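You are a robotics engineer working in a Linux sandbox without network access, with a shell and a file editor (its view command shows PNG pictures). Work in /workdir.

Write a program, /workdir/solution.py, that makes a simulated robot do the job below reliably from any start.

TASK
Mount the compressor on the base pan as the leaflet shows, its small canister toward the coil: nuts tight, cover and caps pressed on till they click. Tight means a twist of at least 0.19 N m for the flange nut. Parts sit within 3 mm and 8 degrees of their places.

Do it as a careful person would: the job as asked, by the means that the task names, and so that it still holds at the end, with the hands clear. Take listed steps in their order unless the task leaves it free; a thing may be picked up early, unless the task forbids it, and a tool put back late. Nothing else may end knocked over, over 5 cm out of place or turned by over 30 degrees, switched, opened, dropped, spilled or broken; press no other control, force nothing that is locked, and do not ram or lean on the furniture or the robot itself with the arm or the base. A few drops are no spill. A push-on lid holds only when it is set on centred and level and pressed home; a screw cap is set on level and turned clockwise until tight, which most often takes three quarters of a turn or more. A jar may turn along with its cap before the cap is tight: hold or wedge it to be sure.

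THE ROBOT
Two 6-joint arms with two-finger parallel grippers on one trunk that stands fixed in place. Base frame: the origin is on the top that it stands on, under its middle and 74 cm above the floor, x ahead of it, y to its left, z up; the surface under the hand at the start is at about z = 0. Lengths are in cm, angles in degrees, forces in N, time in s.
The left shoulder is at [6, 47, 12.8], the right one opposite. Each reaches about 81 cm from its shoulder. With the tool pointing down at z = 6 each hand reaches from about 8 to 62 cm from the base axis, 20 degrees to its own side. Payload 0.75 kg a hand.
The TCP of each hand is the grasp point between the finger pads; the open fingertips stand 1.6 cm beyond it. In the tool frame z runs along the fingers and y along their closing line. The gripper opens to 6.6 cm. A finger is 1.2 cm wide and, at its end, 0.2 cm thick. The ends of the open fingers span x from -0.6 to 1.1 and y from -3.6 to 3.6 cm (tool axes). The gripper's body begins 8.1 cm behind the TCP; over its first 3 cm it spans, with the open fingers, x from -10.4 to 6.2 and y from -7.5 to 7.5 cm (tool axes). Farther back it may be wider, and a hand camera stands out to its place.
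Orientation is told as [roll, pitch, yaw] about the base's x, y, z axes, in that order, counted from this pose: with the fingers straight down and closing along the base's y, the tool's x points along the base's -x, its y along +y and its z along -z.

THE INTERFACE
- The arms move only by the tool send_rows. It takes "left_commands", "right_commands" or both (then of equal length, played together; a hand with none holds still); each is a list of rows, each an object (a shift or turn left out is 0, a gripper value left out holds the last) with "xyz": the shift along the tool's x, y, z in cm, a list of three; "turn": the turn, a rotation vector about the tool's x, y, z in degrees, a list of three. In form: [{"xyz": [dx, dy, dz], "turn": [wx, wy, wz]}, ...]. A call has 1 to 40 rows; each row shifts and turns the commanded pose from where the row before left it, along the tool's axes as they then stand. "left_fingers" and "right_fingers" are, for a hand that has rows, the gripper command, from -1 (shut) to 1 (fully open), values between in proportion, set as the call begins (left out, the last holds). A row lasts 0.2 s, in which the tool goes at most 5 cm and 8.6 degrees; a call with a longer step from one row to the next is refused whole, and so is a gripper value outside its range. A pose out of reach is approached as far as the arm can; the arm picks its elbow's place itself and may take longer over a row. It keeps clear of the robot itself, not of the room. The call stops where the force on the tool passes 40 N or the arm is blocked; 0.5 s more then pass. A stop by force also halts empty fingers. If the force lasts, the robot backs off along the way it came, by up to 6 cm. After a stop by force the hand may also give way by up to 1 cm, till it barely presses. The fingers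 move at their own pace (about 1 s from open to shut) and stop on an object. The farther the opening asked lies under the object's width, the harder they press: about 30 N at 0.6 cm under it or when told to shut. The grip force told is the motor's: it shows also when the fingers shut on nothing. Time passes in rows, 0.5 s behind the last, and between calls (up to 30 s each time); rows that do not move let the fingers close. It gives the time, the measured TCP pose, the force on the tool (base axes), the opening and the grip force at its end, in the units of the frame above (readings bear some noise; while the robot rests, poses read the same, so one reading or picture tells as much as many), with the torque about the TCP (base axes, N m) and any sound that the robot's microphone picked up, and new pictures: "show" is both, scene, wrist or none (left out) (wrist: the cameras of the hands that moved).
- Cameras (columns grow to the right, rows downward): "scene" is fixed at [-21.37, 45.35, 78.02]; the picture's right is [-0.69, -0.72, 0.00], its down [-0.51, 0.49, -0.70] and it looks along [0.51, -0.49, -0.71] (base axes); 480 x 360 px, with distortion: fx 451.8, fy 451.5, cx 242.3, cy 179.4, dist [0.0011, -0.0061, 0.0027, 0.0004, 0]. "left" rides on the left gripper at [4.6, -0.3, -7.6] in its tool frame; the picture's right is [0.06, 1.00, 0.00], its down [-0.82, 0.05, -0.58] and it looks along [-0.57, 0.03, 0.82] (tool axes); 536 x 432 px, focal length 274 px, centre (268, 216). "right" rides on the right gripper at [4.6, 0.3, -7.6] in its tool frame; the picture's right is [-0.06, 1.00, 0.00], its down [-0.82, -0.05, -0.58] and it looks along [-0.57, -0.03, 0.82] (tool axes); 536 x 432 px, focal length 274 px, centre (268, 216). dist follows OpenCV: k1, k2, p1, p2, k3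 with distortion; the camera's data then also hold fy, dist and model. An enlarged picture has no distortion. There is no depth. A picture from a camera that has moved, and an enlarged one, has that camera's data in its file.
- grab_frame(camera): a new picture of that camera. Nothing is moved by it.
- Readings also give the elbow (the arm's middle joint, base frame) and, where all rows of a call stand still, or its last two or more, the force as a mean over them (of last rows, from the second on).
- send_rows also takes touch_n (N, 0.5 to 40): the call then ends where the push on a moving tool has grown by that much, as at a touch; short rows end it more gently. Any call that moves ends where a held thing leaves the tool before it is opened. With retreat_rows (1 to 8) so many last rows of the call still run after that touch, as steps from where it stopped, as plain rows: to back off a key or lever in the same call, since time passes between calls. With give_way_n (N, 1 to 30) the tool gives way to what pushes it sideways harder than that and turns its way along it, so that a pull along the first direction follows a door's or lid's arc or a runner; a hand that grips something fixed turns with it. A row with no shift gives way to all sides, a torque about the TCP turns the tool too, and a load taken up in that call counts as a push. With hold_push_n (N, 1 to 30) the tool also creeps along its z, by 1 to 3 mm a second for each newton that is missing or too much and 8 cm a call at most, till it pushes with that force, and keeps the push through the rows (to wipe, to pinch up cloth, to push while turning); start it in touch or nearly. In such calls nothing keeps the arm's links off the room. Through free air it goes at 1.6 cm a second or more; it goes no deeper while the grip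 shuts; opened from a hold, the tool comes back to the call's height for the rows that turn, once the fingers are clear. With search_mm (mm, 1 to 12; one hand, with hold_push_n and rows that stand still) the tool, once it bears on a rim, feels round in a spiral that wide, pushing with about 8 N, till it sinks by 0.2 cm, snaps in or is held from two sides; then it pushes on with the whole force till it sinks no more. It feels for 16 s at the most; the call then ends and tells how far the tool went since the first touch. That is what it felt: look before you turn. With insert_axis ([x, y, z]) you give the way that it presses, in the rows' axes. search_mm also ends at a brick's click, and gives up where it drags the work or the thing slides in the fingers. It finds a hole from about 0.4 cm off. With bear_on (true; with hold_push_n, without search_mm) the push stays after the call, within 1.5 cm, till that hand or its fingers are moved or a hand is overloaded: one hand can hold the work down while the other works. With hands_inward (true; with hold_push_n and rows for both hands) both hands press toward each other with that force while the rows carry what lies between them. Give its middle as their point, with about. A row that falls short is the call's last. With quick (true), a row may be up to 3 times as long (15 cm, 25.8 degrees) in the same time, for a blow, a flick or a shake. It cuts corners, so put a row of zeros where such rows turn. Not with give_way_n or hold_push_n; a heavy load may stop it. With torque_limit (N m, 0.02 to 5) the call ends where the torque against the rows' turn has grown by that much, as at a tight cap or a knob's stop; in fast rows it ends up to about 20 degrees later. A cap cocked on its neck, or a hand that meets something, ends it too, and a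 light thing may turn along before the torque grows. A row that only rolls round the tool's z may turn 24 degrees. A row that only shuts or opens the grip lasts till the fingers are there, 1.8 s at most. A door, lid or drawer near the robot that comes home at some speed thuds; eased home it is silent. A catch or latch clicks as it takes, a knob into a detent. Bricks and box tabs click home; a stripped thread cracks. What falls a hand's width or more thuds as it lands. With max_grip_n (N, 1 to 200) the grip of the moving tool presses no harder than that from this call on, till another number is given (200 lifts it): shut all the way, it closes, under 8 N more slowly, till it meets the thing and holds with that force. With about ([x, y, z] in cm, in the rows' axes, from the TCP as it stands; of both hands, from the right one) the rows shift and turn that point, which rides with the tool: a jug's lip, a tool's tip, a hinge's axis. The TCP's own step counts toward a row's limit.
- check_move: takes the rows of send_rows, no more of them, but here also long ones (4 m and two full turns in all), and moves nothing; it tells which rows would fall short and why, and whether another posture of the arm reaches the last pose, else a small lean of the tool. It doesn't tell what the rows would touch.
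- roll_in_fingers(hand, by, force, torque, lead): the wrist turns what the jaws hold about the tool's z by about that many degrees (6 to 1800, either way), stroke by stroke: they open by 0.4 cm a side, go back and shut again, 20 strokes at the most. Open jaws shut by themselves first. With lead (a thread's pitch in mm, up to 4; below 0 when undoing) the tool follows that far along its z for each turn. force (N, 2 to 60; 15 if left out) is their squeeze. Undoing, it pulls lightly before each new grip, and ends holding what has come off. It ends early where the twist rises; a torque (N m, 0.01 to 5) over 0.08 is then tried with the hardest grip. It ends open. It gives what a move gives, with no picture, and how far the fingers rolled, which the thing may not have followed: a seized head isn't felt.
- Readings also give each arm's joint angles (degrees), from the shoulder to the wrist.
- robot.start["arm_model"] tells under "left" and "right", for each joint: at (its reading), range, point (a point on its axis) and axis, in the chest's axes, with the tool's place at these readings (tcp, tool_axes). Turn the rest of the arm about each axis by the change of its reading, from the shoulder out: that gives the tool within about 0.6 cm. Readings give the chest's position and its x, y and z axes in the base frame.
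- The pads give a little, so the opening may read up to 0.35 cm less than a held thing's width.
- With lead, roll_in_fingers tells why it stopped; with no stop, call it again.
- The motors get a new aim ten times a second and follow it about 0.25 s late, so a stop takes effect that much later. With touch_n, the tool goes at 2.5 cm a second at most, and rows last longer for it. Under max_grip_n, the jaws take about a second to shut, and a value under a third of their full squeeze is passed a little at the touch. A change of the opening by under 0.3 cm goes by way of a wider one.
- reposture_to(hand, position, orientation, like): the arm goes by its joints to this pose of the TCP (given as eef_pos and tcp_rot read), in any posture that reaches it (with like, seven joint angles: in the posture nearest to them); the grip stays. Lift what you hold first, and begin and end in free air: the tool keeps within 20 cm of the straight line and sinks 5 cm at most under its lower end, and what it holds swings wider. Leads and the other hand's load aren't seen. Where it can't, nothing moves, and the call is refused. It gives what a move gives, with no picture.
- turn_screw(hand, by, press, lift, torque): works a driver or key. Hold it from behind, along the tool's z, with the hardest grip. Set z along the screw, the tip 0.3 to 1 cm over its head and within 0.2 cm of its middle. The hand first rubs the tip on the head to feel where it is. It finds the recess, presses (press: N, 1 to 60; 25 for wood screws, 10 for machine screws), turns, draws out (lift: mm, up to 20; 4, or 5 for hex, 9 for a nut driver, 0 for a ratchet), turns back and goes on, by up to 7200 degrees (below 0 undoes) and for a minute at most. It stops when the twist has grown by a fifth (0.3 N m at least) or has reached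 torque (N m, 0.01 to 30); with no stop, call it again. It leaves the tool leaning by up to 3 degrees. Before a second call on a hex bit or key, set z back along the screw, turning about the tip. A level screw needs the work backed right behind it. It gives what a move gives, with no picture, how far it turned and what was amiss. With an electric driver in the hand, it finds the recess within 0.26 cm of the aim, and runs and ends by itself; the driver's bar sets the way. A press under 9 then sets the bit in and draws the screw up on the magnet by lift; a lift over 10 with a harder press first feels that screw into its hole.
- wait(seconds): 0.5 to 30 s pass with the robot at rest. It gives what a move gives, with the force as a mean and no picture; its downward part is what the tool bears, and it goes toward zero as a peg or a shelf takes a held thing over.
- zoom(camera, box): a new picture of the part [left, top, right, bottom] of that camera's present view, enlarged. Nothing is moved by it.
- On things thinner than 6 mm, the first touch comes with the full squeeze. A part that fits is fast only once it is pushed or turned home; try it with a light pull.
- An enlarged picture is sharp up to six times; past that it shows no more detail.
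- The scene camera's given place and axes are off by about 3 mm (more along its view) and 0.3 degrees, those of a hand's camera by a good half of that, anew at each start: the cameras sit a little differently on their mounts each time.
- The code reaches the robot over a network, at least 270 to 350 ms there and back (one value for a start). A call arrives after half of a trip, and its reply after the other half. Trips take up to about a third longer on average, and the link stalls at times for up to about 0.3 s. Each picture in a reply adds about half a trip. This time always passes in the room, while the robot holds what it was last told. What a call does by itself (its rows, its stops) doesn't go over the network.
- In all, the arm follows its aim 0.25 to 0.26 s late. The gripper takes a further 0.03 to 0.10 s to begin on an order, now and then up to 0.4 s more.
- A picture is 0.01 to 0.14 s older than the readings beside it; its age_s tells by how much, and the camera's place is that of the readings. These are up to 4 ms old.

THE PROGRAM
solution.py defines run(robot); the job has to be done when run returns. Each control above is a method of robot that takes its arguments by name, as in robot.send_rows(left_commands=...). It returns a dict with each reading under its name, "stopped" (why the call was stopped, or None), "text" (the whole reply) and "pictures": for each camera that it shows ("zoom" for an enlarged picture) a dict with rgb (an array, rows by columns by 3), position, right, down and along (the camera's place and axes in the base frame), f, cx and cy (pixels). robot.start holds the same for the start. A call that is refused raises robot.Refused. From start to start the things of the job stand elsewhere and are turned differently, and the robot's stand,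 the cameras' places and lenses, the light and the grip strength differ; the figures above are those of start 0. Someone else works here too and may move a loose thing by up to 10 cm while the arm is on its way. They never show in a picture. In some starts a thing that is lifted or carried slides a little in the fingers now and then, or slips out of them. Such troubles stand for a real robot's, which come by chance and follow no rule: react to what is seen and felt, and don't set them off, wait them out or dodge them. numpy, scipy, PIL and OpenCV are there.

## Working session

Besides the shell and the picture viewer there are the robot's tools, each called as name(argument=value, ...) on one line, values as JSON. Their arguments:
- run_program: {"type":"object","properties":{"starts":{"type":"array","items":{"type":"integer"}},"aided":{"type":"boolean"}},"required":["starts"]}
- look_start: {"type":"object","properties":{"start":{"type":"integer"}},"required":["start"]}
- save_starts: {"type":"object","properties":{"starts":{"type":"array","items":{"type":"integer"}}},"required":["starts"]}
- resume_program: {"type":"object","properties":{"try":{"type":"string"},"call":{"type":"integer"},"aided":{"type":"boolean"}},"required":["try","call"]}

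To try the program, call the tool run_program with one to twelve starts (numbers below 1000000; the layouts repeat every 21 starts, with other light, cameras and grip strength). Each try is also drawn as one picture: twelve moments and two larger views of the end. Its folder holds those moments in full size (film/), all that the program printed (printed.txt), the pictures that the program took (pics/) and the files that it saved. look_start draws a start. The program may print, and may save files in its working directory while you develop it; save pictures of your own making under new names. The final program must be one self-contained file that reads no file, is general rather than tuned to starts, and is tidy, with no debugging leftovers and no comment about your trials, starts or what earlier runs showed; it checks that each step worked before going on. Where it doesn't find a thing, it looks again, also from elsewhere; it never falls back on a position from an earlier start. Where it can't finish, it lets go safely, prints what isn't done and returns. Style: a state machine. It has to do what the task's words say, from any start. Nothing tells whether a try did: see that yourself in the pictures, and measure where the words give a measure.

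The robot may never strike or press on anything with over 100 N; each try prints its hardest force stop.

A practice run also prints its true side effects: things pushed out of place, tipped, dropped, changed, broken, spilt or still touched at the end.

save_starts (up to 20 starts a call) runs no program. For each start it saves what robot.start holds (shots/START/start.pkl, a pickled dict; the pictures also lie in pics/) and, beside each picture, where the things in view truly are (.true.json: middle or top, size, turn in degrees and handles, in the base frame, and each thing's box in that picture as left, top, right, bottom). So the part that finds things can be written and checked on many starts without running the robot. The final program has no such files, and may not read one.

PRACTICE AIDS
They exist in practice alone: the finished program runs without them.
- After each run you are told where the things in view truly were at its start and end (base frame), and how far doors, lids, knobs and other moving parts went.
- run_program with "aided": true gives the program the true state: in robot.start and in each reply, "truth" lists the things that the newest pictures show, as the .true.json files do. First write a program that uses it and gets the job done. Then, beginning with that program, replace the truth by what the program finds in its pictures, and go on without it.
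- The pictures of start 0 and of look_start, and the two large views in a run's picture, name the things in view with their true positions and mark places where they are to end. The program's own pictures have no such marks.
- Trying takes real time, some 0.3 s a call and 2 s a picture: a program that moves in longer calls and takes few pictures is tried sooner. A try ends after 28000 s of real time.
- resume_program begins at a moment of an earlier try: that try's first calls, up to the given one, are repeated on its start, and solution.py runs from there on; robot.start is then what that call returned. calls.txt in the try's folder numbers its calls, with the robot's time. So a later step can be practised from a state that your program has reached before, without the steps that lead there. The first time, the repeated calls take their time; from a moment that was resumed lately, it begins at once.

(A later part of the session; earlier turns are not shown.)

```bash
cd /workdir && cat src/g_plan.py src/a_geometry.py
```

```text
# ---------------------------------------------------------------- planning

LEANS = (-30, -20, -10, 0, 10, 20, 29, 36)
STROKES = (30, 40, 50, 60, 90, 120)
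MARGINS = (1.5, 0.6, 0.1, -0.15)
HAND_PIECES = (box(-1.9, 1.9, -7.5, 7.5, -9.4, -8.1), box(-3.4, 2.8, -7.5, 7.5, -12, -9.4), cylinder(4.5, -22, -12),
               box(4.2, 6.4, -1.5, 1.5, -12, -6.7), box(-10.7, -3.4, -2.6, 2.6, -13.2, -9.3))
HAND_SKIN = np.concatenate([skin(piece, 1.5) for piece in HAND_PIECES])
FINGER_SKIN = np.concatenate(list(map(skin, finger_corners(0.02), (0.55, 0.55, 1.2, 1.2))))


def grip_of(kind, yaw, lean):
    """A part's pose in the frame of a tool that is turned about it and leans about the closing line."""
    tool = turn(z=yaw) @ turn(y=180 + lean) @ frame(-PINCH)
    return inverse(shift(z=kind.hold - apply(tool, finger_corners(0)[0])[:, 2].min()) @ tool)


def opening_for(kind):
    return min(WIDEST, kind.width + 1.4)


def grip_yaws(kind, fine):
    """The turns with which the fingers may go round a part, each with its cost."""
    if kind is COMPRESSOR:
        return [(half + yaw, 0) for half in (0, 180) for yaw in range(-30, 31, 5 if fine else 15)]
    if kind is NUT and fine:
        return [(yaw, abs(wrap(yaw, 60)) / 12) for yaw in range(0, 360, 5) if yaw % 60 != 30]
    return [(yaw, 0) for yaw in np.arange(0, 360, min(180, kind.period) or (5 if fine else 20))]


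def seat_yaws(seat):
    """The turns with which a part may go onto a seat."""
    return np.arange(0, 360, seat.kind.period if seat.kind.period > 90 else 5 if seat.kind is NUT else 15)


def outlook(arm, x, y, yaw, lean):
    """The joint angles for a high pose on an arm's own side, from which its camera looks along a yaw."""
    side = np.sign(arm.shoulder[1])
    return arm.posture(upright((x, y * side, 30), yaw * side) @ turn(y=180), lean)


def home_of(arm):
    return outlook(arm, 28, 46, 0, 0)


@dataclass
class Plan:
    """Which arm takes a part, by which grip, and to which seat."""
    cost: float = np.inf
    part: Part = None
    arm: Arm = None
    grip: np.ndarray = None
    seat: Seat = None
    stroke: float = 0.0


def cheapest(plans):
    return min(plans, key=lambda plan: plan.cost, default=Plan())


class Room:
    """The free room among some solids, for a hand that is open to a width and may hold a part."""

    def __init__(self, solids, width, held=None, failures=()):
        self.solids, self.failures = solids, failures
        self.middles, self.radii = np.array([s.middle for s in solids]), np.array([s.radius for s in solids])
        self.points = np.r_[HAND_SKIN, FINGER_SKIN + np.sign(FINGER_SKIN) * (0, width / 2, 0)]
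        for solid in held.kind.shape.solids if held else ():
            self.points = np.r_[self.points, apply(held.grip, skin(solid.corners, 1.0))]
        self.needs = np.r_[0.05 + 0.04 * np.linalg.norm(self.points - PINCH, axis=1), np.full(16, 4.0)]

    def gaps(self, arm, joints):
        """The arm's distances from the table and from each solid near it, less what it needs for its errors."""
        frames = arm.true_frames(joints, arm.load)
        shoulder, elbow, wrist = (pose[:3, 3] for pose in frames[1:4])
        links = np.r_[np.linspace((shoulder + 2 * elbow) / 3, elbow, 4), np.linspace(elbow, wrist, 12)]
        points = np.r_[apply(frames[-1], self.points), links]
        near = cdist(self.middles, points) < self.radii[:, None] + 4
        gaps = [(solid.distance(points[some]) - self.needs[some]).min()
                for solid, some in zip(self.solids, near) if some.any()]
        return np.array(gaps + [(points[:, 2] - self.needs).min() + 0.2])

    def cost(self, arm, tools):
        """How awkward the worst of some tool poses is, by the joints' limits, what stands near and what has failed."""
        postures = np.array([arm.joints_for(tool) for tool in tools])
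        spare = np.minimum((postures - JOINT_RANGE[0]) / (1, 1, 2.5, 1, 1, 1), JOINT_RANGE[1] - postures).min(axis=0)
        if spare.min() < 0 or np.ptp(postures, axis=0).max() > 150:
            return np.inf
        worst, failed = 0, [failure.joints for failure in self.failures if failure.arm is arm]
        for joints in postures:
            gaps = self.gaps(arm, joints)
            if gaps.min() < 0:
                return np.inf
            doubt = sum(np.exp(-np.sum((joints - other) ** 2) / 600) for other in failed)
            worst = max(worst, 2 * np.exp(-gaps / 0.35).sum() + doubt ** 2)
        return worst + np.sum((1, 1, 3, 1, 1, 1) * np.maximum(0, 1 - spare / 10) ** 2)

    def is_free(self, arm, path, margin):
        """Whether a path keeps a margin, or else at its ends at least the room that it has there."""
        places = np.array([joint_frames(joints)[-1][:3, 3] for joints in path]) * (0.5, 0.5, 0.1)
        ends = [self.gaps(arm, path[end]).min() - 0.25 + np.linalg.norm(places - places[end], axis=1)
                for end in (0, -1)]
        return all(self.gaps(arm, joints).min() > min(margin, *need) for joints, *need in zip(path, *ends))

    def route(self, arm, goal, lowest):
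        """Joint angles that lead up, across at the lowest free level and down to a goal."""
        def ladder(joints, level):
            tool = arm.true_frames(joints, arm.load)[-1]
            rise = max(0, level - tool[2, 3])
            lifts = np.linspace(0, rise, 1 + int(np.ceil(rise / 1.5)))[1:]
            return [joints] + [arm.posture(shift(z=lift) @ tool) for lift in lifts]

        def across(start, end):
            return list(np.linspace(start, end, 2 + int(np.abs((end - start) / (1.3, 1.3, 2, 4, 4, 7)).max())))

        for margin, detour, level in itertools.product(MARGINS, (False, True), np.arange(lowest, 33, 2.5)):
            up, down = ladder(arm.joints, level), ladder(goal, level)[::-1]
            stops = [up[-1], *[home_of(arm)] * detour, down[0]]
            path = up + [joints for leg in zip(stops, stops[1:]) for joints in across(*leg)] + down
            if self.is_free(arm, path, margin):
                return path[1:]
        return None


class Planner:
    """Chooses how to move one part."""

    def __init__(self, scene, arms, part, failures):
        self.scene, self.arms, self.part, self.kind = scene, arms, part, part.kind
        self.room = Room(scene.solids(part), opening_for(part.kind), failures=failures[1:])
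        self.known = {}

    def placing(self, arm, grip, seat):
        """The cost of the best turn with which a gripped part can go onto a seat, and that turn."""
        poses, tool = [shift(z=z) @ self.scene.where(seat) for z in (0.15, seat.mouth + 1.5)], inverse(grip)
        return min((self.room.cost(arm, [pose @ turn(z=yaw) @ tool for pose in poses]), yaw) for yaw in seat_yaws(seat))

    def turning(self, seat, snug):
        """The best plan to turn a nut on its stud, with the grip in mid stroke; a snug nut is held by two flats."""
        poses = [frame(self.scene.where(seat)[:3, 3] + z * UP, self.part.pose) for z in (0.05, seat.mouth + 1.5)]
        flat = yaw_of(self.part.pose) - yaw_of(self.scene.where(seat))
        some, plans = slice(0, None, 12 if snug else 1), []
        for arm, lean in itertools.product(self.arms, LEANS):
            grips = [grip_of(NUT, yaw, lean) for yaw in range(0, 360, 5)]
            costs = [self.room.cost(arm, [pose @ inverse(grip) for pose in poses]) for grip in grips]
            for stroke in (20,) if snug else STROKES:
                worst = ndimage.maximum_filter1d(costs, stroke // 5 + 1, mode="wrap")[some]
                cost = worst.min() + 240 / stroke + (lean - 10) ** 2 / (200 if snug else 800)
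                grip = grips[some][worst.argmin()] @ upright((0, 0, 0.08 if snug else 0.2 - 0.003 * lean), -flat)
                plans.append(Plan(cost, self.part, arm, grip, seat, stroke))
        return cheapest(plans)

    def direct(self, pose, seat, fine=False):
        """The best plan to bring the part from a pose to a seat in one grip."""
        plans = []
        for arm, lean, (yaw, cost) in itertools.product(self.arms, LEANS, grip_yaws(self.kind, fine)):
            key = arm, seat, lean, yaw if self.kind.period == 360 else 0
            if self.known.get(key) == np.inf or apart(arm.shoulder, pose[:3, 3]) > 72:
                continue
            grip = grip_of(self.kind, yaw, lean)
            tool = pose @ inverse(grip)
            cost += self.room.cost(arm, [tool, shift(z=3) @ tool]) + (lean - 5) ** 2 / 800
            if cost < np.inf:
                    self.known[key] = self.placing(arm, grip_of(self.kind, key[3], lean), seat)[0]
                cost += self.known[key] + np.abs(arm.joints_for(tool) - arm.joints).sum() / 1500
                plans.append(Plan(cost, self.part, arm, grip, seat))
        return cheapest(plans)

    def relay(self, rest, seat, fine=False, bound=np.inf):
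        """The best plan to bring the part to a rest, with the cost of going on to a seat, if that is under a bound."""
        onward = self.direct(rest.pose, seat).cost + 1.5
        plan = self.direct(self.part.pose, rest, fine) if onward < bound else Plan()
        return replace(plan, cost=plan.cost + onward)

    def rests(self, arms):
        """Seats on some bare spots of the mat that these arms reach."""
        spots, kind = self.scene.bare, self.kind
        reaches = np.array([np.linalg.norm((spots - arm.shoulder)[:, :2], axis=1) for arm in arms])
        room = np.min([solid.distance(spots + z * UP) for solid in self.room.solids for z in (0.2, 3)], axis=0)
        room -= np.linalg.norm(kind.shape.points[:, :2], axis=1).max()
        costs = np.where(room > 0.7, np.abs(reaches - 40).max(axis=0).clip(5) / 4 + 4 * np.exp(-room / 1.5), np.inf)
        found = []
        while len(found) < 3 and costs.min(initial=np.inf) < np.inf:
            found.append(spots[costs.argmin()])
            costs[np.linalg.norm(spots - found[-1], axis=1) < 5] = np.inf
        yaws = range(0, int(kind.period) if kind.period > 90 else 1, 30)
        return [Seat(kind, None, upright(spot, yaw)) for spot in found for yaw in yaws]

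    def parking(self, arm):
        """The best plan to set a held part down on the mat."""
        grip, rests = self.part.grip, self.rests([arm])
        return cheapest([Plan(self.placing(arm, grip, rest)[0], self.part, arm, grip, rest) for rest in rests])

    def righting(self):
        """The best plan to set a fallen part down so far tilted back that it settles on its next side."""
        plans = []
        for rest in (rest for arm in self.arms for rest in self.rests([arm])):
            tilted = replace(rest, pose=rest.pose @ self.kind.tilted(-70))
            plans += [self.direct(self.part.pose, tilted), self.relay(rest, tilted)]
        return cheapest(plans)

    def plan(self, seat, fine=False):
        """The best plan for a seat; it leads to a rest on the mat if that makes the way much easier."""
        if self.kind.fallen:
            return self.righting()
        best = self.direct(self.part.pose, seat, fine)
        for arms in (self.arms, self.arms[:1], self.arms[1:]):
            for rest in self.rests(arms) if best.cost > (3 if arms is self.arms else 9) else ():
                best = cheapest([best, self.relay(rest, seat, fine, best.cost)])
        return best if fine or best.cost < 9 else self.plan(seat, True)

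    def viewpoint(self, arm, seat, tool):
        """A pose beside a tool pose from which the camera sees the seat past the held part."""
        landmark, host = seat.landmark, self.scene.the(seat.host).pose
        screens = [solid.at(self.part.grip) for solid in self.kind.shape.solids]
        screens += [Solid(corners) for corners in finger_corners(arm.width)]
        weights = np.exp(-np.linalg.norm(landmark.points - apply(seat.pose, seat.mouth * UP), axis=1) / 2)
        room, options = Room(self.room.solids, arm.width, self.part, self.room.failures), []
        for way in np.r_[[ORIGIN], circle(1.5, count=8), circle(2.5, count=8), circle(3.5, count=8)]:
            pose = frame(way) @ tool
            points = apply(inverse(pose) @ host, landmark.points)
            rays = apply(inverse(arm.mount), points)
            seen = (np.abs(rays[:, :2] / rays[:, 2:]) < (0.9, 0.72)).all(axis=1)
            seen &= ~np.any([screen.hides(points, arm.mount[:3, 3], 0.35) for screen in screens], axis=0)
            back = [frame(way * share) @ tool for share in (0.25, 0.5, 0.75, 1)]
            cost = self.room.cost(arm, [pose]) + 0.3 * room.cost(arm, back)
            options.append((cost + 0.3 * np.linalg.norm(way) - 6 * np.average(seen, weights=weights), pose))
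        return min(options, key=lambda option: option[0])[1]


"""Mounts a compressor on its base pan with two soft-jointed arms.

Lengths are in cm and angles in degrees, unless a name says otherwise. A pose is a 4 x 4 matrix.
The arms' readings are off by millimetres and degrees, so the program calibrates both arms from
its own pictures and measures each part and each seat from close by before it acts on them.
"""
import copy
import itertools
import re
from collections import Counter, defaultdict
from contextlib import suppress
from dataclasses import dataclass, replace

import cv2
import numpy as np
from scipy import ndimage
from scipy.linalg import block_diag
from scipy.spatial import ConvexHull
from scipy.spatial.distance import cdist

HANDS = ("left", "right")
ORIGIN, UP = np.zeros(3), np.array([0.0, 0.0, 1.0])


# ---------------------------------------------------------------- poses

def rotation(vector):
    return cv2.Rodrigues(np.radians(np.asarray(vector, float)))[0]


def rotation_vector(matrix):
    skew = np.array([matrix[2, 1] - matrix[1, 2], matrix[0, 2] - matrix[2, 0], matrix[1, 0] - matrix[0, 1]]) / 2
    sine, cosine = np.linalg.norm(skew), (np.trace(matrix[:3, :3]) - 1) / 2
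    if cosine < -0.9:
        return np.degrees(cv2.Rodrigues(np.array(matrix[:3, :3]))[0].ravel())
    return skew * np.degrees(np.arctan2(sine, cosine) / max(sine, 1e-15))


def frame(place=(0, 0, 0), axes=np.eye(3)):
    pose = np.eye(4)
    pose[:3, :3], pose[:3, 3] = axes[:3, :3], place
    return pose


def shift(x=0.0, y=0.0, z=0.0):
    return frame((x, y, z))


def turn(x=0.0, y=0.0, z=0.0):
    return frame(axes=rotation((x, y, z)))


def inverse(pose):
    return frame(-pose[:3, 3] @ pose[:3, :3], pose[:3, :3].T)


def apply(pose, points):
    return np.asarray(points, float) @ pose[:3, :3].T + pose[:3, 3]


def small_pose(step):
    """The pose for a step of three shifts and a rotation vector."""
    return frame(step[:3], rotation(step[3:]))


def step_of(pose):
    return np.r_[pose[:3, 3], rotation_vector(pose)]


def nudge(pose, step):
    """A pose shifted along, and turned in its place about, the axes that it is given in."""
    return frame(pose[:3, 3] + step[:3], rotation(step[3:]) @ pose[:3, :3])


def gap(start, end):
    """The nudge that leads from one pose to another."""
    return np.r_[end[:3, 3] - start[:3, 3], rotation_vector(end[:3, :3] @ start[:3, :3].T)]


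def twice(pose):
    """The matrix that carries a step from a pose's axes into those that the pose is given in."""
    return np.kron(np.eye(2), pose[:3, :3])


def wrap(angle, period=360.0):
    return (angle + period / 2) % period - period / 2


def bearing(vector):
    return np.degrees(np.arctan2(vector[1], vector[0]))


def yaw_of(pose):
    return bearing(pose[:3, 0])


def upright(place, yaw=0.0):
    return frame(place, rotation((0, 0, yaw)))


def apart(a, b):
    """The distance between two places as seen from above."""
    return float(np.hypot(a[0] - b[0], a[1] - b[1]))


def camera_of(picture):
    left, _, right = np.linalg.svd(np.array([picture["right"], picture["down"], picture["along"]]).T)
    return frame(picture["position"], left @ right)


def circle(radius, z=0.0, x=0.0, y=0.0, count=20):
    angles = np.arange(count) * 2 * np.pi / count
    return np.c_[x + radius * np.cos(angles), y + radius * np.sin(angles), np.full(count, z)]


def rectangle(x0, x1, y0, y1, z):
    return np.array([[x0, y0, z], [x1, y0, z], [x1, y1, z], [x0, y1, z]], float)


def cylinder(radius, z0, z1, x=0.0, y=0.0, count=16):
    return np.r_[circle(radius, z0, x, y, count), circle(radius, z1, x, y, count)]


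def box(x0, x1, y0, y1, z0, z1):
    return np.r_[rectangle(x0, x1, y0, y1, z0), rectangle(x0, x1, y0, y1, z1)]


def swollen(corners, margin):
    return (corners[:, None] + box(*(-margin, margin) * 3)).reshape(-1, 3)


def skin(corners, spacing):
    """Points all over the surface of a convex body."""
    count = int(2 * np.ptp(corners, axis=0).max() / spacing) + 1
    shares = np.array([(i, j, count - i - j) for i in range(count + 1) for j in range(count + 1 - i)]) / count
    points = (shares @ corners[ConvexHull(corners).simplices]).reshape(-1, 3)
    return np.r_[corners, points[np.unique(np.rint(points / spacing), axis=0, return_index=True)[1]]]


class Solid:
    """A convex body, given by its corners."""

    def __init__(self, corners):
        hull = ConvexHull(corners)
        self.corners, self.planes = hull.points[hull.vertices], np.unique(hull.equations.round(6), axis=0)
        self.middle = self.corners.mean(axis=0)
        self.radius = np.linalg.norm(self.corners - self.middle, axis=1).max()

    def at(self, pose):
        moved, normals = copy.copy(self), self.planes[:, :3] @ pose[:3, :3].T
        moved.corners, moved.middle = apply(pose, self.corners), apply(pose, self.middle)
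        moved.planes = np.c_[normals, self.planes[:, 3] - normals @ pose[:3, 3]]
        return moved

    def distance(self, points):
        """A lower bound of each point's distance; it is below zero inside."""
        return (points @ self.planes[:, :3].T + self.planes[:, 3]).max(axis=-1)

    def hides(self, points, eye, margin=-0.02):
        start = points @ self.planes[:, :3].T + self.planes[:, 3] - margin
        slope = (eye - points) @ self.planes[:, :3].T
        crossing = -start / np.where(slope == 0, 1e-12, slope)
        enter = np.where(slope < 0, crossing, 0).max(axis=1)
        leave = np.where(slope >= 0, crossing, 1).min(axis=1)
        return enter < leave
```

```bash
cd /workdir && cat tmp/first.py; cat tools/z_dev.py; cat tools/build.py; cat tools/ed.py; cat exp/max30.py; ls runs/060_start81 | head -30
```

```text
import re,glob,numpy as np,sys
np.set_printoptions(suppress=True,precision=2)
vec=lambda s: np.array([float(x) for x in s.replace(',',' ').split()])
out=[]
for r in sorted(sum([glob.glob(f'runs/{p}_*') for p in sys.argv[1:]],[])):
    L=open(r+'/log.txt').read().split('\n'); firsts=[]; armed=False
    for l in L:
        if 'STATE check flange' in l: armed=True
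        if armed and 'STATE run_down' in l: firsts.append((int(re.match(r'\[(\d+)',l)[1]),re.search(r'stroke\S+ lean\S+ to \S+',l)[0])); armed=False
    M=open(r+'/moves.txt').read().split('\n')
    for n,info in firsts:
        e=None; k=0; res=[]
        for i,l in enumerate(M):
            m=re.match(r'(\d+) t',l)
            if m: cur=int(m[1]); line=l
            if cur<=n: continue
            if l.startswith('      glide'): e=e+vec(re.search(r'went \[(.*?)\]',l)[1])[:3]
            if l.startswith('      swing'):
                e2=vec(re.search(r' e \[(.*?)\]',l)[1])
                if 'torque_limit' in line:
                    res.append((e,e2-e,float(re.search(r' w(\S+) g',line)[1]))); k+=1
                    if k==2: break
                e=e2
        if len(res)==2: out.append((res[0][1][2],f"{r[5:]} {n} {info} start{res[0][0]} d{res[0][1]} lat{np.hypot(*res[0][1][:2]):.2f} w{res[0][2]} then w{res[1][2]}"))
out.sort(reverse=True); print(len(out))
for z,s in out[:45]: print(s)
print('...'); 
for z,s in out[45:]:
    if float(s.split('w')[-1])<0.9: print(s)
print(np.percentile([z for z,_ in out],[0,10,25,50,75]))


# ================================================================ development wrapper
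import pickle, os, time as _time, base64, zlib, builtins, traceback, io
np.set_printoptions(suppress=True, precision=2, linewidth=200)
class DevRobot:
    def __init__(s, robot):
        s.r, s.start, s.Refused, s.n, s.t, s.truth = robot, robot.start, robot.Refused, 0, 0, []
    def __getattr__(s, name):
        def call(**k):
            s.n += 1
            r = getattr(s.r, name)(**k)
            s.t = r.get("time_s", s.t)
            if r.get("truth") and r.get("pictures"): s.truth = r["truth"]
            if name == "send_rows":
                h = "left" if "left_commands" in k else "right"
                extra = [l for l in r["text"].split("\n") if not l.startswith(("left", "right", "time_s", "chest"))]
                CALLS.write(f"{s.n} t{s.t} {h[0]} rows{len(k[h+'_commands'])} {np.sum([c['xyz']+c['turn'] for c in k[h+'_commands']],0)} { {a:b for a,b in k.items() if 'commands' not in a} } pos{r[h+'_eef_pos']} F{r[h+'_force']} T{r[h+'_torque']} w{r[h+'_gripper_width']} g{r[h+'_grip_force']} {r['stopped']} {extra}\n"); CALLS.flush()
                if r["stopped"] or any(w in r["text"].lower() for w in ("sound", "short", "reach", "heard", "click", "thud")): log("   !!", extra)
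            return r
        return call
def log(*a):
    LOG.write(f"[{DEV.n} {DEV.t:.0f}s] " + " ".join(str(x) for x in a) + "\n"); LOG.flush()
def print(*a):
    log("PRINT", *a)
    if a[0] != "off": builtins.print(DEV.n, *a)
_fit = View.fit
def _dev_fit(self, shape, guesses, covariance, keep=4):
    fit = _fit(self, shape, guesses, covariance, keep)
    world = self.camera @ fit.pose
    kind = next((k for k in _named().values() if isinstance(k, Kind) and k.shape is shape), None)
    name = (kind.name + (f" T{tilt_of(shape.pose):.0f}" if isinstance(shape, TurnedShape) else "")) if kind else "landmark"
    extra = ""
    if kind and DEV.truth:
        mid = apply(world, (0, 0, kind.height / 2)); c = [t for t in DEV.truth if kind.name.split()[-1] in t["name"]]
        if c:
            t = min(c, key=lambda t: apart(t["centre"], mid)); extra = f"truth{t['centre']} yaw{t['yaw']} tilt{t['tilt']} err{mid - t['centre']}"
    log(f"   fit {name} q{fit.quality:.2f} shown{fit.shown:.2f} at{world[:3,3]} yaw{yaw_of(world):.1f} tilt{tilt_of(world):.1f} moved{twice(self.camera) @ gap(fit.guess, fit.pose)}", extra)
    im = np.ascontiguousarray(self.rgb.clip(0, 255).astype(np.uint8)); im[self.clear == 0] = im[self.clear == 0] // 2 + np.array([0, 0, 60], np.uint8)
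    for u in self.trace(shape, fit.pose)[1]:
        x, y = np.floor(u).astype(int)
        if 0 <= x < im.shape[1] and 0 <= y < im.shape[0]: im[y:y+2, x:x+2] = (255, 0, 255)
    cv2.putText(im, f"{DEV.n} {name} q{fit.quality:.2f} s{fit.shown:.2f}", (3, 18), 0, .6, (255, 255, 0), 1, cv2.LINE_AA)
    cv2.imwrite(f"fit_{DEV.n:04d}.jpg", im[..., ::-1], [cv2.IMWRITE_JPEG_QUALITY, 88])
    return fit
View.fit = _dev_fit
_lower = Arm.lower
def _dev_lower(self, point, place, *a, **k):
    n = DEV.n; r = _lower(self, point, place, *a, **k); log("   lower", DEV.n - n, "miss", place - apply(self.tool, point), "lead", self.lead); return r
Arm.lower = _dev_lower
_glide = Arm.glide
def _dev_glide(self, *a, **k):
    before = self.tool; r = _glide(self, *a, **k); CALLS.write(f"      glide {a[-1]} went {gap(before, self.tool)} lead {self.lead}\n"); return r
Arm.glide = _dev_glide
def _named():
    d = {n: v for n, v in globals().items() if isinstance(v, (Kind, type)) and (not isinstance(v, type) or v.__module__ == Job.__module__)}
    d.update({f"seat{i}": s for i, s in enumerate(SEATS)}); d["robot"] = DEV
    d.update({f"{k.name}{i}": f for k, fs in WAYS_UP.items() for i, f in enumerate(fs)}); return d
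def tilt_of(pose): return np.degrees(np.arccos(np.clip(pose[2, 2], -1, 1)))
class _P(pickle.Pickler):
    def persistent_id(s, o): return s.names.get(id(o))
class _U(pickle.Unpickler):
    def persistent_load(s, n): return _named()[n]
_step = Job.step
def _dev_step(self, state):
    name = state.__name__; kind = self.goal.kind.name if self.goal else ""
    plan = self.plan
    log("STATE", name, kind, self.arm.hand, f"w{self.arm.width}", f"cost{plan.cost:.1f} stroke{plan.stroke} lean{np.degrees(np.arcsin(plan.grip[0,2])):.0f} to {'seat%d' % SEATS.index(plan.seat) if plan.seat.host else plan.seat.pose[:3,3]}" if name in ("approach", "grasp", "run_down", "tighten") and plan.part else "", f"cpu{_time.process_time() - T0:.0f}")
    with open(f"ck_{DEV.n:04d}_{name}.pkl", "wb") as f:
        p = _P(f); p.names = {id(v): n for n, v in _named().items()}; p.dump((self, name, DEV.n))
    if STOP(self, name) or name == "recover" and sum(map(len, self.failures.values())) > MAXSET: return None
    return _step(self, state)
Job.step = _dev_step
def STOP(job, name): return False
RESUME, MAXSET = None, 4
_swing = Job.swing
def _dev_swing(self, end, *a, **k):
    arm = self.arm; r = _swing(self, end, *a, **k)
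    CALLS.write(f"      swing {end} at {yaw_of(inverse(self.target) @ arm.tool @ self.plan.grip):.1f} e {apply(arm.tool,self.plan.grip[:3,3])-self.part.pose[:3,3]}\n"); return r
Job.swing = _dev_swing
_push = Arm.push
def _dev_push(self, point, force):
    r = _push(self, point, force); log("   push", force, "at", apply(self.tool, point), "F", self.reply[self.hand + "_force"], "lead", self.lead); return r
Arm.push = _dev_push
_spin = Arm.spin
def _dev_spin(self, *a, **k):
    import sys; fr = sys._getframe(1).f_locals; w = self.width; r = _spin(self, *a, **k); job = fr["self"]
    log(f"   TWIST {self.twist - fr['friction']:.2f} friction{fr['friction']:.2f} fired{self.resisted} flat{fr['flat']:.0f} w{w}>{self.width} g{self.reply[self.hand + '_grip_force']} e{apply(self.tool, job.plan.grip[:3, 3]) - job.hub} trim{job.trim:.2f}"); return r
Arm.spin = _dev_spin
def run(robot):
    global DEV, LOG, CALLS, T0
    DEV, LOG, CALLS, T0 = DevRobot(robot), open("log.txt", "w"), open("moves.txt", "w"), _time.process_time()
    try:
        if RESUME:
            job, name, DEV.n = _U(io.BytesIO(zlib.decompress(base64.b64decode(RESUME)))).load()
            keep, Arm.read_mount = Arm.read_mount, lambda s: None
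            fresh = Job(DEV); Arm.read_mount = keep
            for old, new in [(job, fresh), (job.scene, fresh.scene), *zip(job.arms, fresh.arms)]:
                for k, v in vars(new).items(): vars(old).setdefault(k, v)
            state = getattr(job, name)
            while state: state = job.step(state)
        else:
            Job(DEV).run()
    except Exception:
        log(traceback.format_exc()); raise
"""build.py [final] [checkpoint.pkl] [extra.py ...]"""
import sys,glob,base64,zlib
src=''.join(open(f).read().rstrip()+'\n\n\n' for f in sorted(glob.glob('/workdir/src/[a-y]_*.py'))).rstrip()+'\n'
if 'final' not in sys.argv:
    src+=open('/workdir/tools/z_dev.py').read()
    for a in sys.argv[1:]:
        src+=f"\nRESUME = {base64.b64encode(zlib.compress(open(a,'rb').read()))!r}\n" if a.endswith('.pkl') else '\n'+open(a).read()
compile(src,'solution.py','exec'); open('/workdir/solution.py','w').write(src); print(len(src),'chars',src.count('\n'),'lines')
def sub(f,a,b,n=1):
    import glob
    f=glob.glob(f'/workdir/src/{f}_*.py')[0] if len(f)==1 else f
    s=open(f).read(); assert a in s,(f,a); open(f,'w').write(s.replace(a,b) if n==0 else s.replace(a,b,n))
def cut(f,a,b,new):
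    """replace from the start of a up to (not including) b"""
    import glob
    f=glob.glob(f'/workdir/src/{f}_*.py')[0] if len(f)==1 else f
    s=open(f).read(); i=s.index(a); j=s.index(b,i+1) if b else len(s); open(f,'w').write(s[:i]+new+s[j:])
MAXSET = 30
calls.txt
ck_0000_survey.pkl
ck_0040_approach.pkl
ck_0040_choose.pkl
ck_0055_recover.pkl
ck_0058_approach.pkl
ck_0058_choose.pkl
ck_0064_grasp.pkl
ck_0078_carry.pkl
ck_0082_align.pkl
ck_0086_insert.pkl
ck_0104_release.pkl
ck_0107_check.pkl
ck_0109_approach.pkl
ck_0109_choose.pkl
ck_0113_grasp.pkl
ck_0126_carry.pkl
ck_0130_align.pkl
ck_0134_insert.pkl
ck_0154_release.pkl
ck_0157_check.pkl
ck_0159_choose.pkl
ck_0159_search.pkl
ck_0179_approach.pkl
ck_0179_choose.pkl
ck_0185_grasp.pkl
ck_0198_carry.pkl
ck_0203_align.pkl
ck_0207_insert.pkl
ck_0226_release.pkl
```

```bash
cd /workdir && W=200 tools/lgu 060_start81 560 640 | head -70; tools/mv 060_start81 585 604
```

```text
[561] fit flange nut q0.83 s0.61 at[43.65 -42.06 2.3 ] yaw44.6 tilt1.5 
[563] STATE align flange nut right w1.22
[565] fit landmark q0.94 s0.69 at[31.15 -10.83 0.16] yaw-0.6 tilt0.3 
[567] fit flange nut q0.78 s0.61 at[30.56 -3.95 5.21] yaw-146.2 tilt1.0 
[567] STATE insert flange nut right w1.22
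[572] lower 4 miss [0. 0.09 0.03] lead [0.12 -0.47 0.23 0.05 -0.07 0.32]
[576] lower 4 miss [0.04 -0.05 -0.04] lead [0.27 -0.09 0.69 -0.01 -0.09 0.28]
[576] STATE release flange nut right w1.22
[577] push [0. 0. 0.] at [32.07 -5.77 3.09] F [-2.1, -5.7, -1.3] lead [-0. 0.01 -0.14 -0. 0.12 -0.03]
[579] STATE check flange nut right w2.82
[581] fit flange nut q0.82 s1.00 at[32.09 -5.79 2.99] yaw-145.9 tilt0.5 
[581] STATE straddle flange nut right w2.82
[585] fit flange nut q0.85 s1.00 at[32.09 -5.8 3.03] yaw-146.9 tilt0.5 
[590] lower 4 miss [0.01 0.05 0.11] lead [0.22 0.48 0.62 0.14 -0.29 0.37]
[590] STATE run_down flange nut right w2.82 cost10.7 stroke40 lean20 to seat4
[593] fit flange nut q0.79 s1.00 at[32.06 -5.78 3.06] yaw154.9 tilt0.1 
[596] PRINT flange nut, run_down: the fingers missed the nut
[596] STATE recover flange nut right w0.0
[599] STATE choose flange nut right w2.41
[599] STATE straddle flange nut right w2.41
[606] fit compressor q0.63 s0.89 at[29. -10.91 2.43] yaw-1.0 tilt0.3 
[610] fit flange nut q0.25 s1.00 at[32.1 -5.62 3.07] yaw168.1 tilt0.5 
[612] fit flange nut q0.25 s1.00 at[32.05 -5.59 3.17] yaw154.8 tilt0.6 
[615] fit flange nut q0.25 s1.00 at[32.16 -5.59 3.22] yaw154.6 tilt0.6 
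[618] fit flange nut q0.23 s1.00 at[32.15 -5.65 3.24] yaw153.8 tilt0.6 
[621] fit flange nut q0.23 s1.00 at[31.77 -5.62 3.2 ] yaw154.3 tilt1.3 
[621] PRINT flange nut, straddle: the nut does not show on its stud
[621] STATE recover flange nut left w2.81
[624] STATE choose flange nut left w3.99
[624] STATE straddle flange nut left w3.99
[628] fit flange nut q0.26 s1.00 at[31.68 -5.7 3.06] yaw98.6 tilt0.2 
[630] fit flange nut q0.23 s1.00 at[32.09 -5.6 3.25] yaw154.7 tilt0.3 
[633] fit flange nut q0.25 s1.00 at[31.96 -5.58 3.31] yaw154.2 tilt1.1 
[636] fit flange nut q0.24 s1.00 at[32.15 -5.62 3.18] yaw154.4 tilt0.6 
[639] fit flange nut q0.24 s1.00 at[31.82 -5.55 3.28] yaw154.3 tilt1.5 
[639] PRINT flange nut, straddle: the nut does not show on its stud
[639] STATE recover flange nut left w2.82
586 r rows1 [-0.01 -0.2 0.06 0. 0. 0. ] pos[32.94 -4.18 6.5] F[-7.8 -13.6 -1.9] T[0.07 -0.06 0.07] w2.82 g0.1
 glide [0.18 0. -0.07] went [0.2 -0.03 -0.11 0. 0. -0.2 ] lead [-0.45 1.07 -1.09 0.14 0.71 0.08]
587 r rows2 [-0.06 0.31 0.37 0. 0. 0. ] pos[33.01 -4.13 6.31] F[1.8 3.2 1.2] T[-0.12 0.04 0.06] w2.82 g0.0
 glide [-0.01 0.02 -0.45] went [0.07 0.05 -0.19 0.21 -0.18 -0.04] lead [-0.03 0.16 1.11 0.22 -0.54 0.47]
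588 r rows2 [-0.18 0. 0.52 0. 0. 0. ] pos[32.99 -4.14 5.73] F[2.4 4.7 1.1] T[-0.09 0.03 0.06] w2.82 g0.1
 glide [-0. -0. -0.45] went [-0.02 -0.01 -0.58 0.1 0. -0.01] lead [-0.02 0.27 0.89 0.16 -0.33 0.44]
589 r rows2 [-0.26 0.17 0.48 0. 0. 0. ] pos[32.92 -4.19 5.21] F[3.5 5.3 1.8] T[-0.1 0.0 0.06] w2.82 g0.0
 glide [-0.03 -0.01 -0.45] went [-0.07 -0.05 -0.52 -0.1 -0. -0.21] lead [0.14 0.31 0.83 0.2 -0.4 0.41]
590 r rows1 [-0.11 0.03 0.21 0. 0. 0. ] pos[32.91 -4.21 5.03] F[-2.3 -4.6 0.2] T[0.01 0.01 0.1] w2.82 g0.1
 glide [0. 0.01 -0.15] went [-0.01 -0.02 -0.18 0.1 0. -0.11] lead [0.22 0.48 0.62 0.14 -0.29 0.37]
591 r rows5 [0.26 0.17 -1.25 7.8 -0.5 -19.3 ] {'right_fingers': -0.2727272727272727} pos[32.7 -4.2 5.14] F[6.4 13.3 -1.4] T[-0.04 0.06 -0.09] w2.38 g0.0
 swing 20.0 at 19.5 e [0.02 -0.02 -0.01]
594 r rows8 [0. -0.88 1.02 -14.4 -0.3 38.3 ] {'torque_limit': 0.1 'right_fingers': -1.0} pos[33.36 -4.21 5.32] F[-5.1 -8.3 3.0] T[-0.04 -0.05 0.1] w1.34 g33.5
 swing -20.0 at -19.8 e [0.17 0. 0.15]
595 r rows8 [0.31 1.13 -0.76 14. 0.1 -38.6 ] {'right_fingers': -0.2727272727272727} pos[32.57 -4.14 5.1] F[6.7 13.4 -0.2] T[-0.05 0.07 -0.13] w2.48 g0.1
 swing 20.0 at 19.8 e [-0.14 0.05 -0.08]
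596 r rows8 [0.14 -0.98 1. -14.1 -0.3 38.5 ] {'torque_limit': 0.1 'right_fingers': -1.0} pos[33.34 -4.2 5.14] F[-7.8 -14.5 -1.1] T[0.08 -0.07 0.1] w0.0 g23.0
 swing -20.0 at -19.9 e [0.15 0.02 -0.03]
597 r rows3 [0.17 0.22 -0.49 0.3 -0.4 -0.5 ] pos[33.33 -4.16 5.05] F[5.8 8.9 0.7] T[-0.03 0.15 0.04] w0.0 g23.2
598 r rows2 [0. 0. 0. 0. 0. 0.] {'right_fingers': -0.2727272727272727} pos[33.45 -4.3 5.1] F[-0.5 -2.1 -0.9] T[0.07 -0.09 0.04] w2.41 g0.1
599 r rows12 [1. -0.08 -3.03 0.2 -0.2 0. ] pos[33.4 -4.28 8.0] F[-1.4 -3.2 -3.0] T[0.15 -0.01 0.02] w2.41 g0.0
600 r rows40 [23.52 -21.88 -17.79 -2.8 -13.8 42.2 ] pos[38.44 -31.28 30.12] F[8.0 3.8 4.7] T[-0.06 0.05 0.02] w2.41 g0.1
601 r rows22 [13.18 -10.3 0.96 -2. -3. 27.9 ] pos[29.06 -45.14 30.33] F[5.1 1.9 5.2] T[-0.07 0.1 0.06] w2.41 g0.0
602 l rows12 [-0.27 0.06 -2.72 0. 0.7 -0.1 ] pos[28.09 47.22 32.81] F[-3.8 0.1 -6.3] T[-0.05 -0.09 0.03] w6.61 g0.0
603 l rows40 [-26.25 -35.05 8.27 8.4 -13.8 50.7 ] pos[38.97 7.18 27.57] F[-7.7 10.0 -7.9] T[-0.01 0.05 -0.12] w6.61 g0.1
604 l rows13 [-4.44 -15.44 6.72 4.8 -4.2 14.9 ] pos[30.02 -6.62 22.19] F[-6.6 16.3 -7.4] T[-0.08 -0.07 0.06] w6.61 g0.1
```

```bash
cd /workdir && python3 tmp/first.py 059 060 057 058 | head -24; python3 tmp/first.py 059 060 057 058 | tail -3; ls runs/060_start83 | grep ck_07; ls runs/060_start81 | grep ck_13
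```

```text
105
060_start83 772 stroke90 lean29 to seat5 start[-0.08  0.13 -0.15] d[ 0.36 -0.2   0.43] lat0.41 w1.54 then w0.03
059_start71 815 stroke40 lean36 to seat6 start[ 0.18  0.01 -0.06] d[-0.13 -0.09  0.2 ] lat0.16 w1.21 then w1.36
059_start74 358 stroke40 lean20 to seat4 start[ 0.01  0.05 -0.18] d[0.13 0.   0.2 ] lat0.13 w1.54 then w1.21
058_start69 338 stroke40 lean20 to seat4 start[-0.    0.05  0.02] d[0.07 0.15 0.18] lat0.17 w1.18 then w1.32
060_start85 772 stroke40 lean29 to seat6 start[-0.08 -0.19 -0.14] d[0.11 0.03 0.17] lat0.11 w1.22 then w1.39
060_start81 590 stroke40 lean20 to seat4 start[ 0.02 -0.02 -0.01] d[0.15 0.02 0.16] lat0.15 w1.34 then w0.0
060_start84 1052 stroke60 lean20 to seat6 start[-0.16 -0.06 -0.11] d[0.1  0.02 0.16] lat0.10 w1.2 then w1.22
059_start74 918 stroke40 lean29 to seat6 start[-0.07 -0.07 -0.14] d[ 0.04 -0.03  0.15] lat0.05 w1.18 then w1.21
058_start69 807 stroke40 lean29 to seat6 start[-0.1  -0.09 -0.11] d[0.07 0.02 0.15] lat0.07 w1.37 then w1.22
060_start4214 768 stroke50 lean-10 to seat5 start[ 0.07  0.16 -0.03] d[-0.04 -0.33  0.15] lat0.33 w1.21 then w1.23
060_start4214 1000 stroke50 lean-20 to seat6 start[-0.16 -0.1  -0.2 ] d[0.32 0.   0.15] lat0.32 w1.63 then w1.35
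058_start64 798 stroke40 lean29 to seat6 start[-0.07 -0.16 -0.25] d[-0.05 -0.06  0.13] lat0.08 w1.23 then w1.38
059_start62 905 stroke40 lean29 to seat6 start[-0.33 -0.05 -0.19] d[ 0.25 -0.15  0.13] lat0.29 w1.37 then w1.23
058_start61 816 stroke40 lean29 to seat6 start[-0.05 -0.08 -0.08] d[0.1  0.02 0.12] lat0.10 w1.22 then w1.2
060_start90 830 stroke40 lean29 to seat6 start[-0.19 -0.16 -0.16] d[ 0.07 -0.11  0.12] lat0.13 w1.24 then w1.2
060_start82 832 stroke60 lean20 to seat6 start[-0.14 -0.12 -0.13] d[-0.04 -0.1   0.11] lat0.11 w1.22 then w1.19
058_start66 858 stroke40 lean29 to seat6 start[-0.15 -0.12 -0.1 ] d[ 0.07 -0.05  0.1 ] lat0.09 w1.37 then w1.22
059_start72 301 stroke50 lean36 to seat4 start[-0.13 -0.09  0.02] d[ 0.06 -0.11  0.1 ] lat0.13 w1.22 then w1.21
058_start67 621 stroke60 lean-20 to seat5 start[-0.03  0.14 -0.02] d[ 0.13 -0.38  0.1 ] lat0.40 w1.59 then w1.38
059_start79 816 stroke40 lean29 to seat6 start[ 0.11 -0.03  0.03] d[-0.06  0.11  0.09] lat0.13 w1.2 then w1.37
058_start65 786 stroke60 lean20 to seat6 start[0.03 0.14 0.09] d[ 0.09 -0.04  0.09] lat0.10 w1.37 then w1.41
058_start57 606 stroke60 lean-20 to seat5 start[-0.02  0.07 -0.01] d[ 0.05 -0.26  0.08] lat0.26 w1.19 then w1.57
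060_start87 352 stroke40 lean29 to seat4 start[-0.03  0.02  0.  ] d[-0.01 -0.02  0.07] lat0.02 w1.39 then w1.24
059_start73 758 stroke40 lean29 to seat6 start[0.04 0.01 0.02] d[-0.05 -0.08  0.  ] lat0.09 w1.37 then w1.22
...
[-0.24 -0.17 -0.08 -0.02  0.06]
ck_0703_approach.pkl
ck_0703_choose.pkl
ck_0717_approach.pkl
ck_0722_grasp.pkl
ck_0734_carry.pkl
ck_0739_align.pkl
ck_0743_insert.pkl
ck_0752_release.pkl
ck_0755_check.pkl
ck_0757_straddle.pkl
ck_0772_run_down.pkl
ck_0779_recover.pkl
ck_0782_choose.pkl
ck_0782_straddle.pkl
ck_0797_recover.pkl
ck_1301_approach.pkl
ck_1301_choose.pkl
ck_1311_inspect.pkl
ck_1326_approach.pkl
ck_1326_choose.pkl
ck_1334_grasp.pkl
ck_1345_recover.pkl
ck_1348_approach.pkl
ck_1348_choose.pkl
ck_1352_grasp.pkl
ck_1362_recover.pkl
ck_1365_approach.pkl
ck_1365_choose.pkl
ck_1369_approach.pkl
ck_1377_approach.pkl
ck_1385_grasp.pkl
ck_1395_recover.pkl
ck_1398_approach.pkl
ck_1398_choose.pkl
```

```bash
cd /workdir && for r in runs/05[5-9]_* runs/060_*; do n=$(grep -c "PRINT" $r/log.txt); [ $n -gt 0 ] && { echo "$r: "; grep PRINT $r/log.txt | sed 's/.*PRINT//' | sort | uniq -c; }; done 2>/dev/null | head -120
```

```text
runs/055_start8: 
      3  overload protector, choose: no hand has the reach and the room for it
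runs/057_start8: 
      1  overload protector, grasp: the fingers did not get round the part
runs/058_start57: 
      1  flange nut, align: the seat is not where it was seen
      1  flange nut, approach: the part is not where it was seen
      1  flange nut, grasp: the part is not under the hand
runs/058_start59: 
      1  flange nut, insert: the nut has come down beside the middle of its stud
      1  grommet, approach: the part is not where it was seen
      1  grommet, grasp: the part is not under the hand
runs/058_start60: 
      1  compressor, align: the seat is not where it was seen
      1  flange nut, straddle: the nut does not show on its stud
      1  grommet, approach: the part is not where it was seen
runs/058_start61: 
      1  compressor, approach: the part is not where it was seen
runs/058_start63: 
      2  grommet, approach: no hand has the reach and the room for it
      9  grommet, approach: the part is not where it was seen
      2  grommet, choose: no hand has the reach and the room for it
runs/058_start64: 
      1  grommet, insert: the part does not go onto its seat
runs/058_start66: 
      1  grommet, insert: the part does not go onto its seat
runs/058_start67: 
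      1  flange nut, insert: the part does not go onto its seat
      1  grommet, approach: the part is not where it was seen
      1  grommet, grasp: the part is not under the hand
runs/058_start69: 
      1  compressor, insert: the part does not go onto its seat
runs/058_start70: 
      1  compressor, carry: the part has slipped out of the fingers
runs/059_start62: 
      3  compressor, insert: the part does not go onto its seat
      1  flange nut, run_down: the fingers missed the nut
runs/059_start68: 
      1  flange nut, grasp: the fingers missed the part
      1  flange nut, run_down: the fingers missed the nut
      1  grommet, approach: the part is not where it was seen
runs/059_start72: 
      1  flange nut, run_down: the fingers missed the nut
      1  terminal cover, press: the part does not click
runs/059_start74: 
      2  compressor, align: the seat is not where it was seen
      1  flange nut, approach: the part is not where it was seen
      1  flange nut, grasp: the part is not under the hand
      1  flange nut, insert: the part does not go onto its seat
      1  red cap, grasp: the fingers did not get round the part
runs/059_start76: 
      1  compressor, approach: the part is not where it was seen
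runs/059_start78: 
      1  flange nut, approach: the part is not where it was seen
runs/059_start80: 
      1  flange nut, approach: the part is not where it was seen
runs/060_start4214: 
      1  compressor, check: the part is not on its seat
      3  compressor, insert: the part does not go onto its seat
runs/060_start81: 
      1  Not done: blue cap
      1  Not done: flange nut
      1  Not done: overload protector
      1  Not done: red cap
      1  Not done: terminal cover
      4  compressor, align: the seat is not where it was seen
      3  compressor, insert: the part does not go onto its seat
      2  flange nut, approach: no hand has the reach and the room for it
      2  flange nut, choose: no hand has the reach and the room for it
      8  flange nut, grasp: the fingers missed the part
      1  flange nut, run_down: the fingers missed the nut
      3  flange nut, straddle: the nut does not show on its stud
      1  grommet, approach: the part is not where it was seen
runs/060_start82: 
      1  flange nut, grasp: the fingers did not get round the part
runs/060_start83: 
      1  Not done: blue cap
      1  Not done: flange nut
      1  Not done: overload protector
      1  Not done: red cap
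      1  Not done: terminal cover
      1  compressor, insert: the part does not go onto its seat
      1  flange nut, approach: no hand has the reach and the room for it
      1  flange nut, approach: the part is not where it was seen
      6  flange nut, choose: no hand has the reach and the room for it
      5  flange nut, grasp: the fingers missed the part
      1  flange nut, run_down: the fingers missed the nut
      3  flange nut, straddle: the nut does not show on its stud
runs/060_start84: 
      1  blue cap, align: the seat is not where it was seen
      1  compressor, insert: the part does not go onto its seat
      3  terminal cover, insert: the part does not go onto its seat
      1  terminal cover, press: the part does not click
runs/060_start86: 
      1  compressor, carry: the arm was stopped on its way
      1  flange nut, run_down: the fingers missed the nut
      1  flange nut, tighten: the nut does not come tight
runs/060_start88: 
      2  blue cap, align: the seat is not where it was seen
runs/060_start90: 
      1  compressor, insert: the part does not go onto its seat
runs/060_start91: 
      3  grommet, approach: the part is not where it was seen
```

```bash
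cd /workdir && W=170 tools/lgu 060_start81 228 480 | grep -v "STATE re\|lower" | head -90
```

```text
[229] STATE check grommet right w3.78
[231] fit grommet q0.89 s0.89 at[31.2 -15.89 0.69] yaw59.3 tilt0.1 
[231] STATE choose grommet right w3.78
[231] STATE approach compressor right w3.78 cost0.8 stroke0.0 lean29 to seat3
[235] fit compressor q0.86 s1.00 at[28.35 11.41 -0. ] yaw-162.6 tilt0.4 
[235] STATE grasp compressor right w6.59 cost0.7 stroke0.0 lean29 to seat3
[239] fit compressor q0.86 s0.98 at[28.44 11.44 0. ] yaw-162.6 tilt0.2 
[251] fit compressor q0.83 s0.77 at[28.41 11.45 0.02] yaw-162.6 tilt0.5 
[251] STATE carry compressor right w5.53
[254] fit compressor q0.84 s0.76 at[28.08 11.13 1.31] yaw-162.6 tilt1.2 
[256] STATE align compressor right w5.53
[258] fit landmark q0.80 s0.22 at[30.4 -10.94 0. ] yaw-0.8 tilt0.2 
[261] fit landmark q0.72 s0.25 at[30.36 -10.92 -0.01] yaw-0.7 tilt0.2 
[264] fit landmark q0.76 s0.25 at[30.42 -10.94 0.06] yaw-0.8 tilt0.1 
[267] fit landmark q0.83 s0.15 at[30.38 -10.95 0.02] yaw-0.8 tilt0.2 
[271] fit base pan q0.97 s0.36 at[30.3 -11.01 0.08] yaw-0.4 tilt0.3 
[271] PRINT compressor, align: the seat is not where it was seen
[272] STATE carry compressor right w5.53
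[275] fit compressor q0.77 s0.77 at[29.82 -11.82 15.94] yaw23.1 tilt27.4 
[276] STATE align compressor right w5.53
[278] fit landmark q0.77 s0.21 at[30.43 -10.93 0.06] yaw-0.5 tilt0.2 
[281] fit landmark q0.67 s0.21 at[30.36 -10.92 0.14] yaw-0.4 tilt0.2 
[284] fit landmark q0.77 s0.25 at[30.42 -10.94 0.1 ] yaw-0.5 tilt0.2 
[286] fit compressor q0.87 s0.77 at[26.27 -11.26 6.24] yaw-30.0 tilt1.2 
[289] fit landmark q0.79 s0.19 at[30.38 -10.94 0.09] yaw-0.5 tilt0.2 
[292] fit landmark q0.62 s0.17 at[30.35 -10.96 0.11] yaw-0.4 tilt0.2 
[295] fit landmark q0.75 s0.17 at[30.4 -10.99 0.09] yaw-0.5 tilt0.2 
[298] fit landmark q0.65 s0.13 at[30.34 -11.03 0.11] yaw-0.4 tilt0.2 
[302] fit base pan q0.95 s0.36 at[30.26 -11. 0.05] yaw-0.4 tilt0.3 
[302] PRINT compressor, align: the seat is not where it was seen
[303] STATE carry compressor right w5.53
[306] fit compressor q0.78 s0.78 at[29.89 -11.56 16.02] yaw22.7 tilt27.7 
[307] STATE align compressor right w5.53
[309] fit landmark q0.83 s0.23 at[30.42 -10.93 0.06] yaw-0.6 tilt0.2 
[312] fit landmark q0.82 s0.25 at[30.38 -10.92 0.07] yaw-0.5 tilt0.2 
[314] fit compressor q0.76 s0.77 at[26.21 -11.31 6.39] yaw29.0 tilt0.5 
[317] fit landmark q1.00 s0.02 at[30.34 -10.9 0.08] yaw-0.5 tilt0.3 
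[320] fit landmark q0.85 s0.25 at[30.35 -10.94 0.04] yaw-0.5 tilt0.3 
[323] fit landmark q0.73 s0.25 at[30.37 -10.98 0.1 ] yaw-0.5 tilt0.2 
[325] fit compressor q0.87 s0.78 at[26.66 -11.63 7.83] yaw-30.7 tilt0.9 
[328] fit landmark q0.47 s0.19 at[30.69 -11.63 0.03] yaw-2.1 tilt0.4 
[331] fit landmark q0.61 s0.13 at[30.35 -10.99 0.1 ] yaw-0.5 tilt0.2 
[334] fit landmark q0.93 s0.04 at[30.7 -10.83 0.18] yaw-1.5 tilt1.5 
[338] fit base pan q0.96 s0.36 at[30.26 -11.01 0.07] yaw-0.4 tilt0.3 
[338] PRINT compressor, align: the seat is not where it was seen
[339] STATE carry compressor right w5.53
[342] fit compressor q0.78 s0.78 at[30.04 -11.49 16.47] yaw23.1 tilt28.1 
[344] STATE align compressor right w5.53
[346] fit compressor q0.78 s0.78 at[53.19 -49.94 0.98] yaw-150.8 tilt0.8 
[349] fit compressor q0.77 s0.78 at[53.21 -49.84 1.01] yaw-149.7 tilt0.3 
[349] STATE park compressor right w5.53
[357] STATE choose compressor right w6.62
[357] STATE approach compressor right w6.62 cost0.1 stroke0.0 lean10 to seat3
[360] fit compressor q0.81 s1.00 at[53.88 -49.18 0.12] yaw-150.8 tilt0.2 
[360] STATE grasp compressor right w6.62 cost0.1 stroke0.0 lean-0 to seat3
[364] fit compressor q0.75 s0.93 at[53.86 -49.26 0.02] yaw-151.0 tilt0.1 
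[376] fit compressor q0.65 s0.73 at[54.04 -49.17 0.08] yaw-150.5 tilt0.3 
[376] STATE carry compressor right w5.57
[379] fit compressor q0.65 s0.72 at[53.59 -49.07 1.92] yaw-150.8 tilt0.8 
[381] STATE align compressor right w5.51
[383] fit landmark q0.67 s0.38 at[30.44 -10.99 0.21] yaw-0.0 tilt0.3 
[385] fit compressor q0.46 s0.71 at[31.7 -10.67 4.23] yaw3.2 tilt4.2 
[388] fit landmark q0.80 s0.25 at[30.56 -10.97 0.15] yaw-0.0 tilt0.3 
[390] fit compressor q0.74 s0.71 at[32.27 -10.17 4.64] yaw0.7 tilt5.3 
[393] fit landmark q0.83 s0.17 at[30.98 -10.84 0.21] yaw1.7 tilt1.5 
[396] fit landmark q0.46 s0.37 at[30.74 -10.91 0.26] yaw4.3 tilt1.6 
[400] fit base pan q0.96 s0.37 at[31.16 -10.83 0.06] yaw-0.6 tilt0.3 
[400] PRINT compressor, align: the seat is not where it was seen
[401] STATE carry compressor right w5.5
[404] fit compressor q0.82 s0.72 at[29.12 -13.59 15.35] yaw44.7 tilt10.8 
[405] STATE align compressor right w5.5
[407] fit landmark q0.76 s0.32 at[31.15 -10.67 0.11] yaw0.9 tilt0.3 
[409] fit compressor q0.81 s0.72 at[29.35 -8.23 4.83] yaw-0.7 tilt0.6 
[412] fit landmark q0.64 s0.36 at[31.14 -10.69 0.14] yaw0.8 tilt0.3 
[414] fit compressor q0.80 s0.72 at[29.32 -8.22 4.8 ] yaw0.8 tilt0.3 
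[414] STATE insert compressor right w5.5
[423] PRINT compressor, insert: the part does not go onto its seat
[424] STATE carry compressor right w5.5
[427] fit compressor q0.80 s0.71 at[29.28 -10.64 6. ] yaw0.4 tilt0.6 
[428] STATE align compressor right w5.5
[430] fit landmark q0.71 s0.25 at[31.2 -10.63 0.15] yaw0.7 tilt0.3 
[432] fit compressor q0.79 s0.72 at[29.01 -13.37 4.64] yaw1.0 tilt0.6 
[432] STATE insert compressor right w5.5
[441] PRINT compressor, insert: the part does not go onto its seat
[442] STATE carry compressor right w5.5
[445] fit compressor q0.79 s0.72 at[29.28 -10.59 6.2 ] yaw1.0 tilt0.8 
[447] STATE align compressor right w5.5
[449] fit compressor q0.81 s0.72 at[50.58 -53.16 0.94] yaw-150.2 tilt0.7 
[449] STATE park compressor right w5.5
[457] STATE choose compressor right w6.61
```

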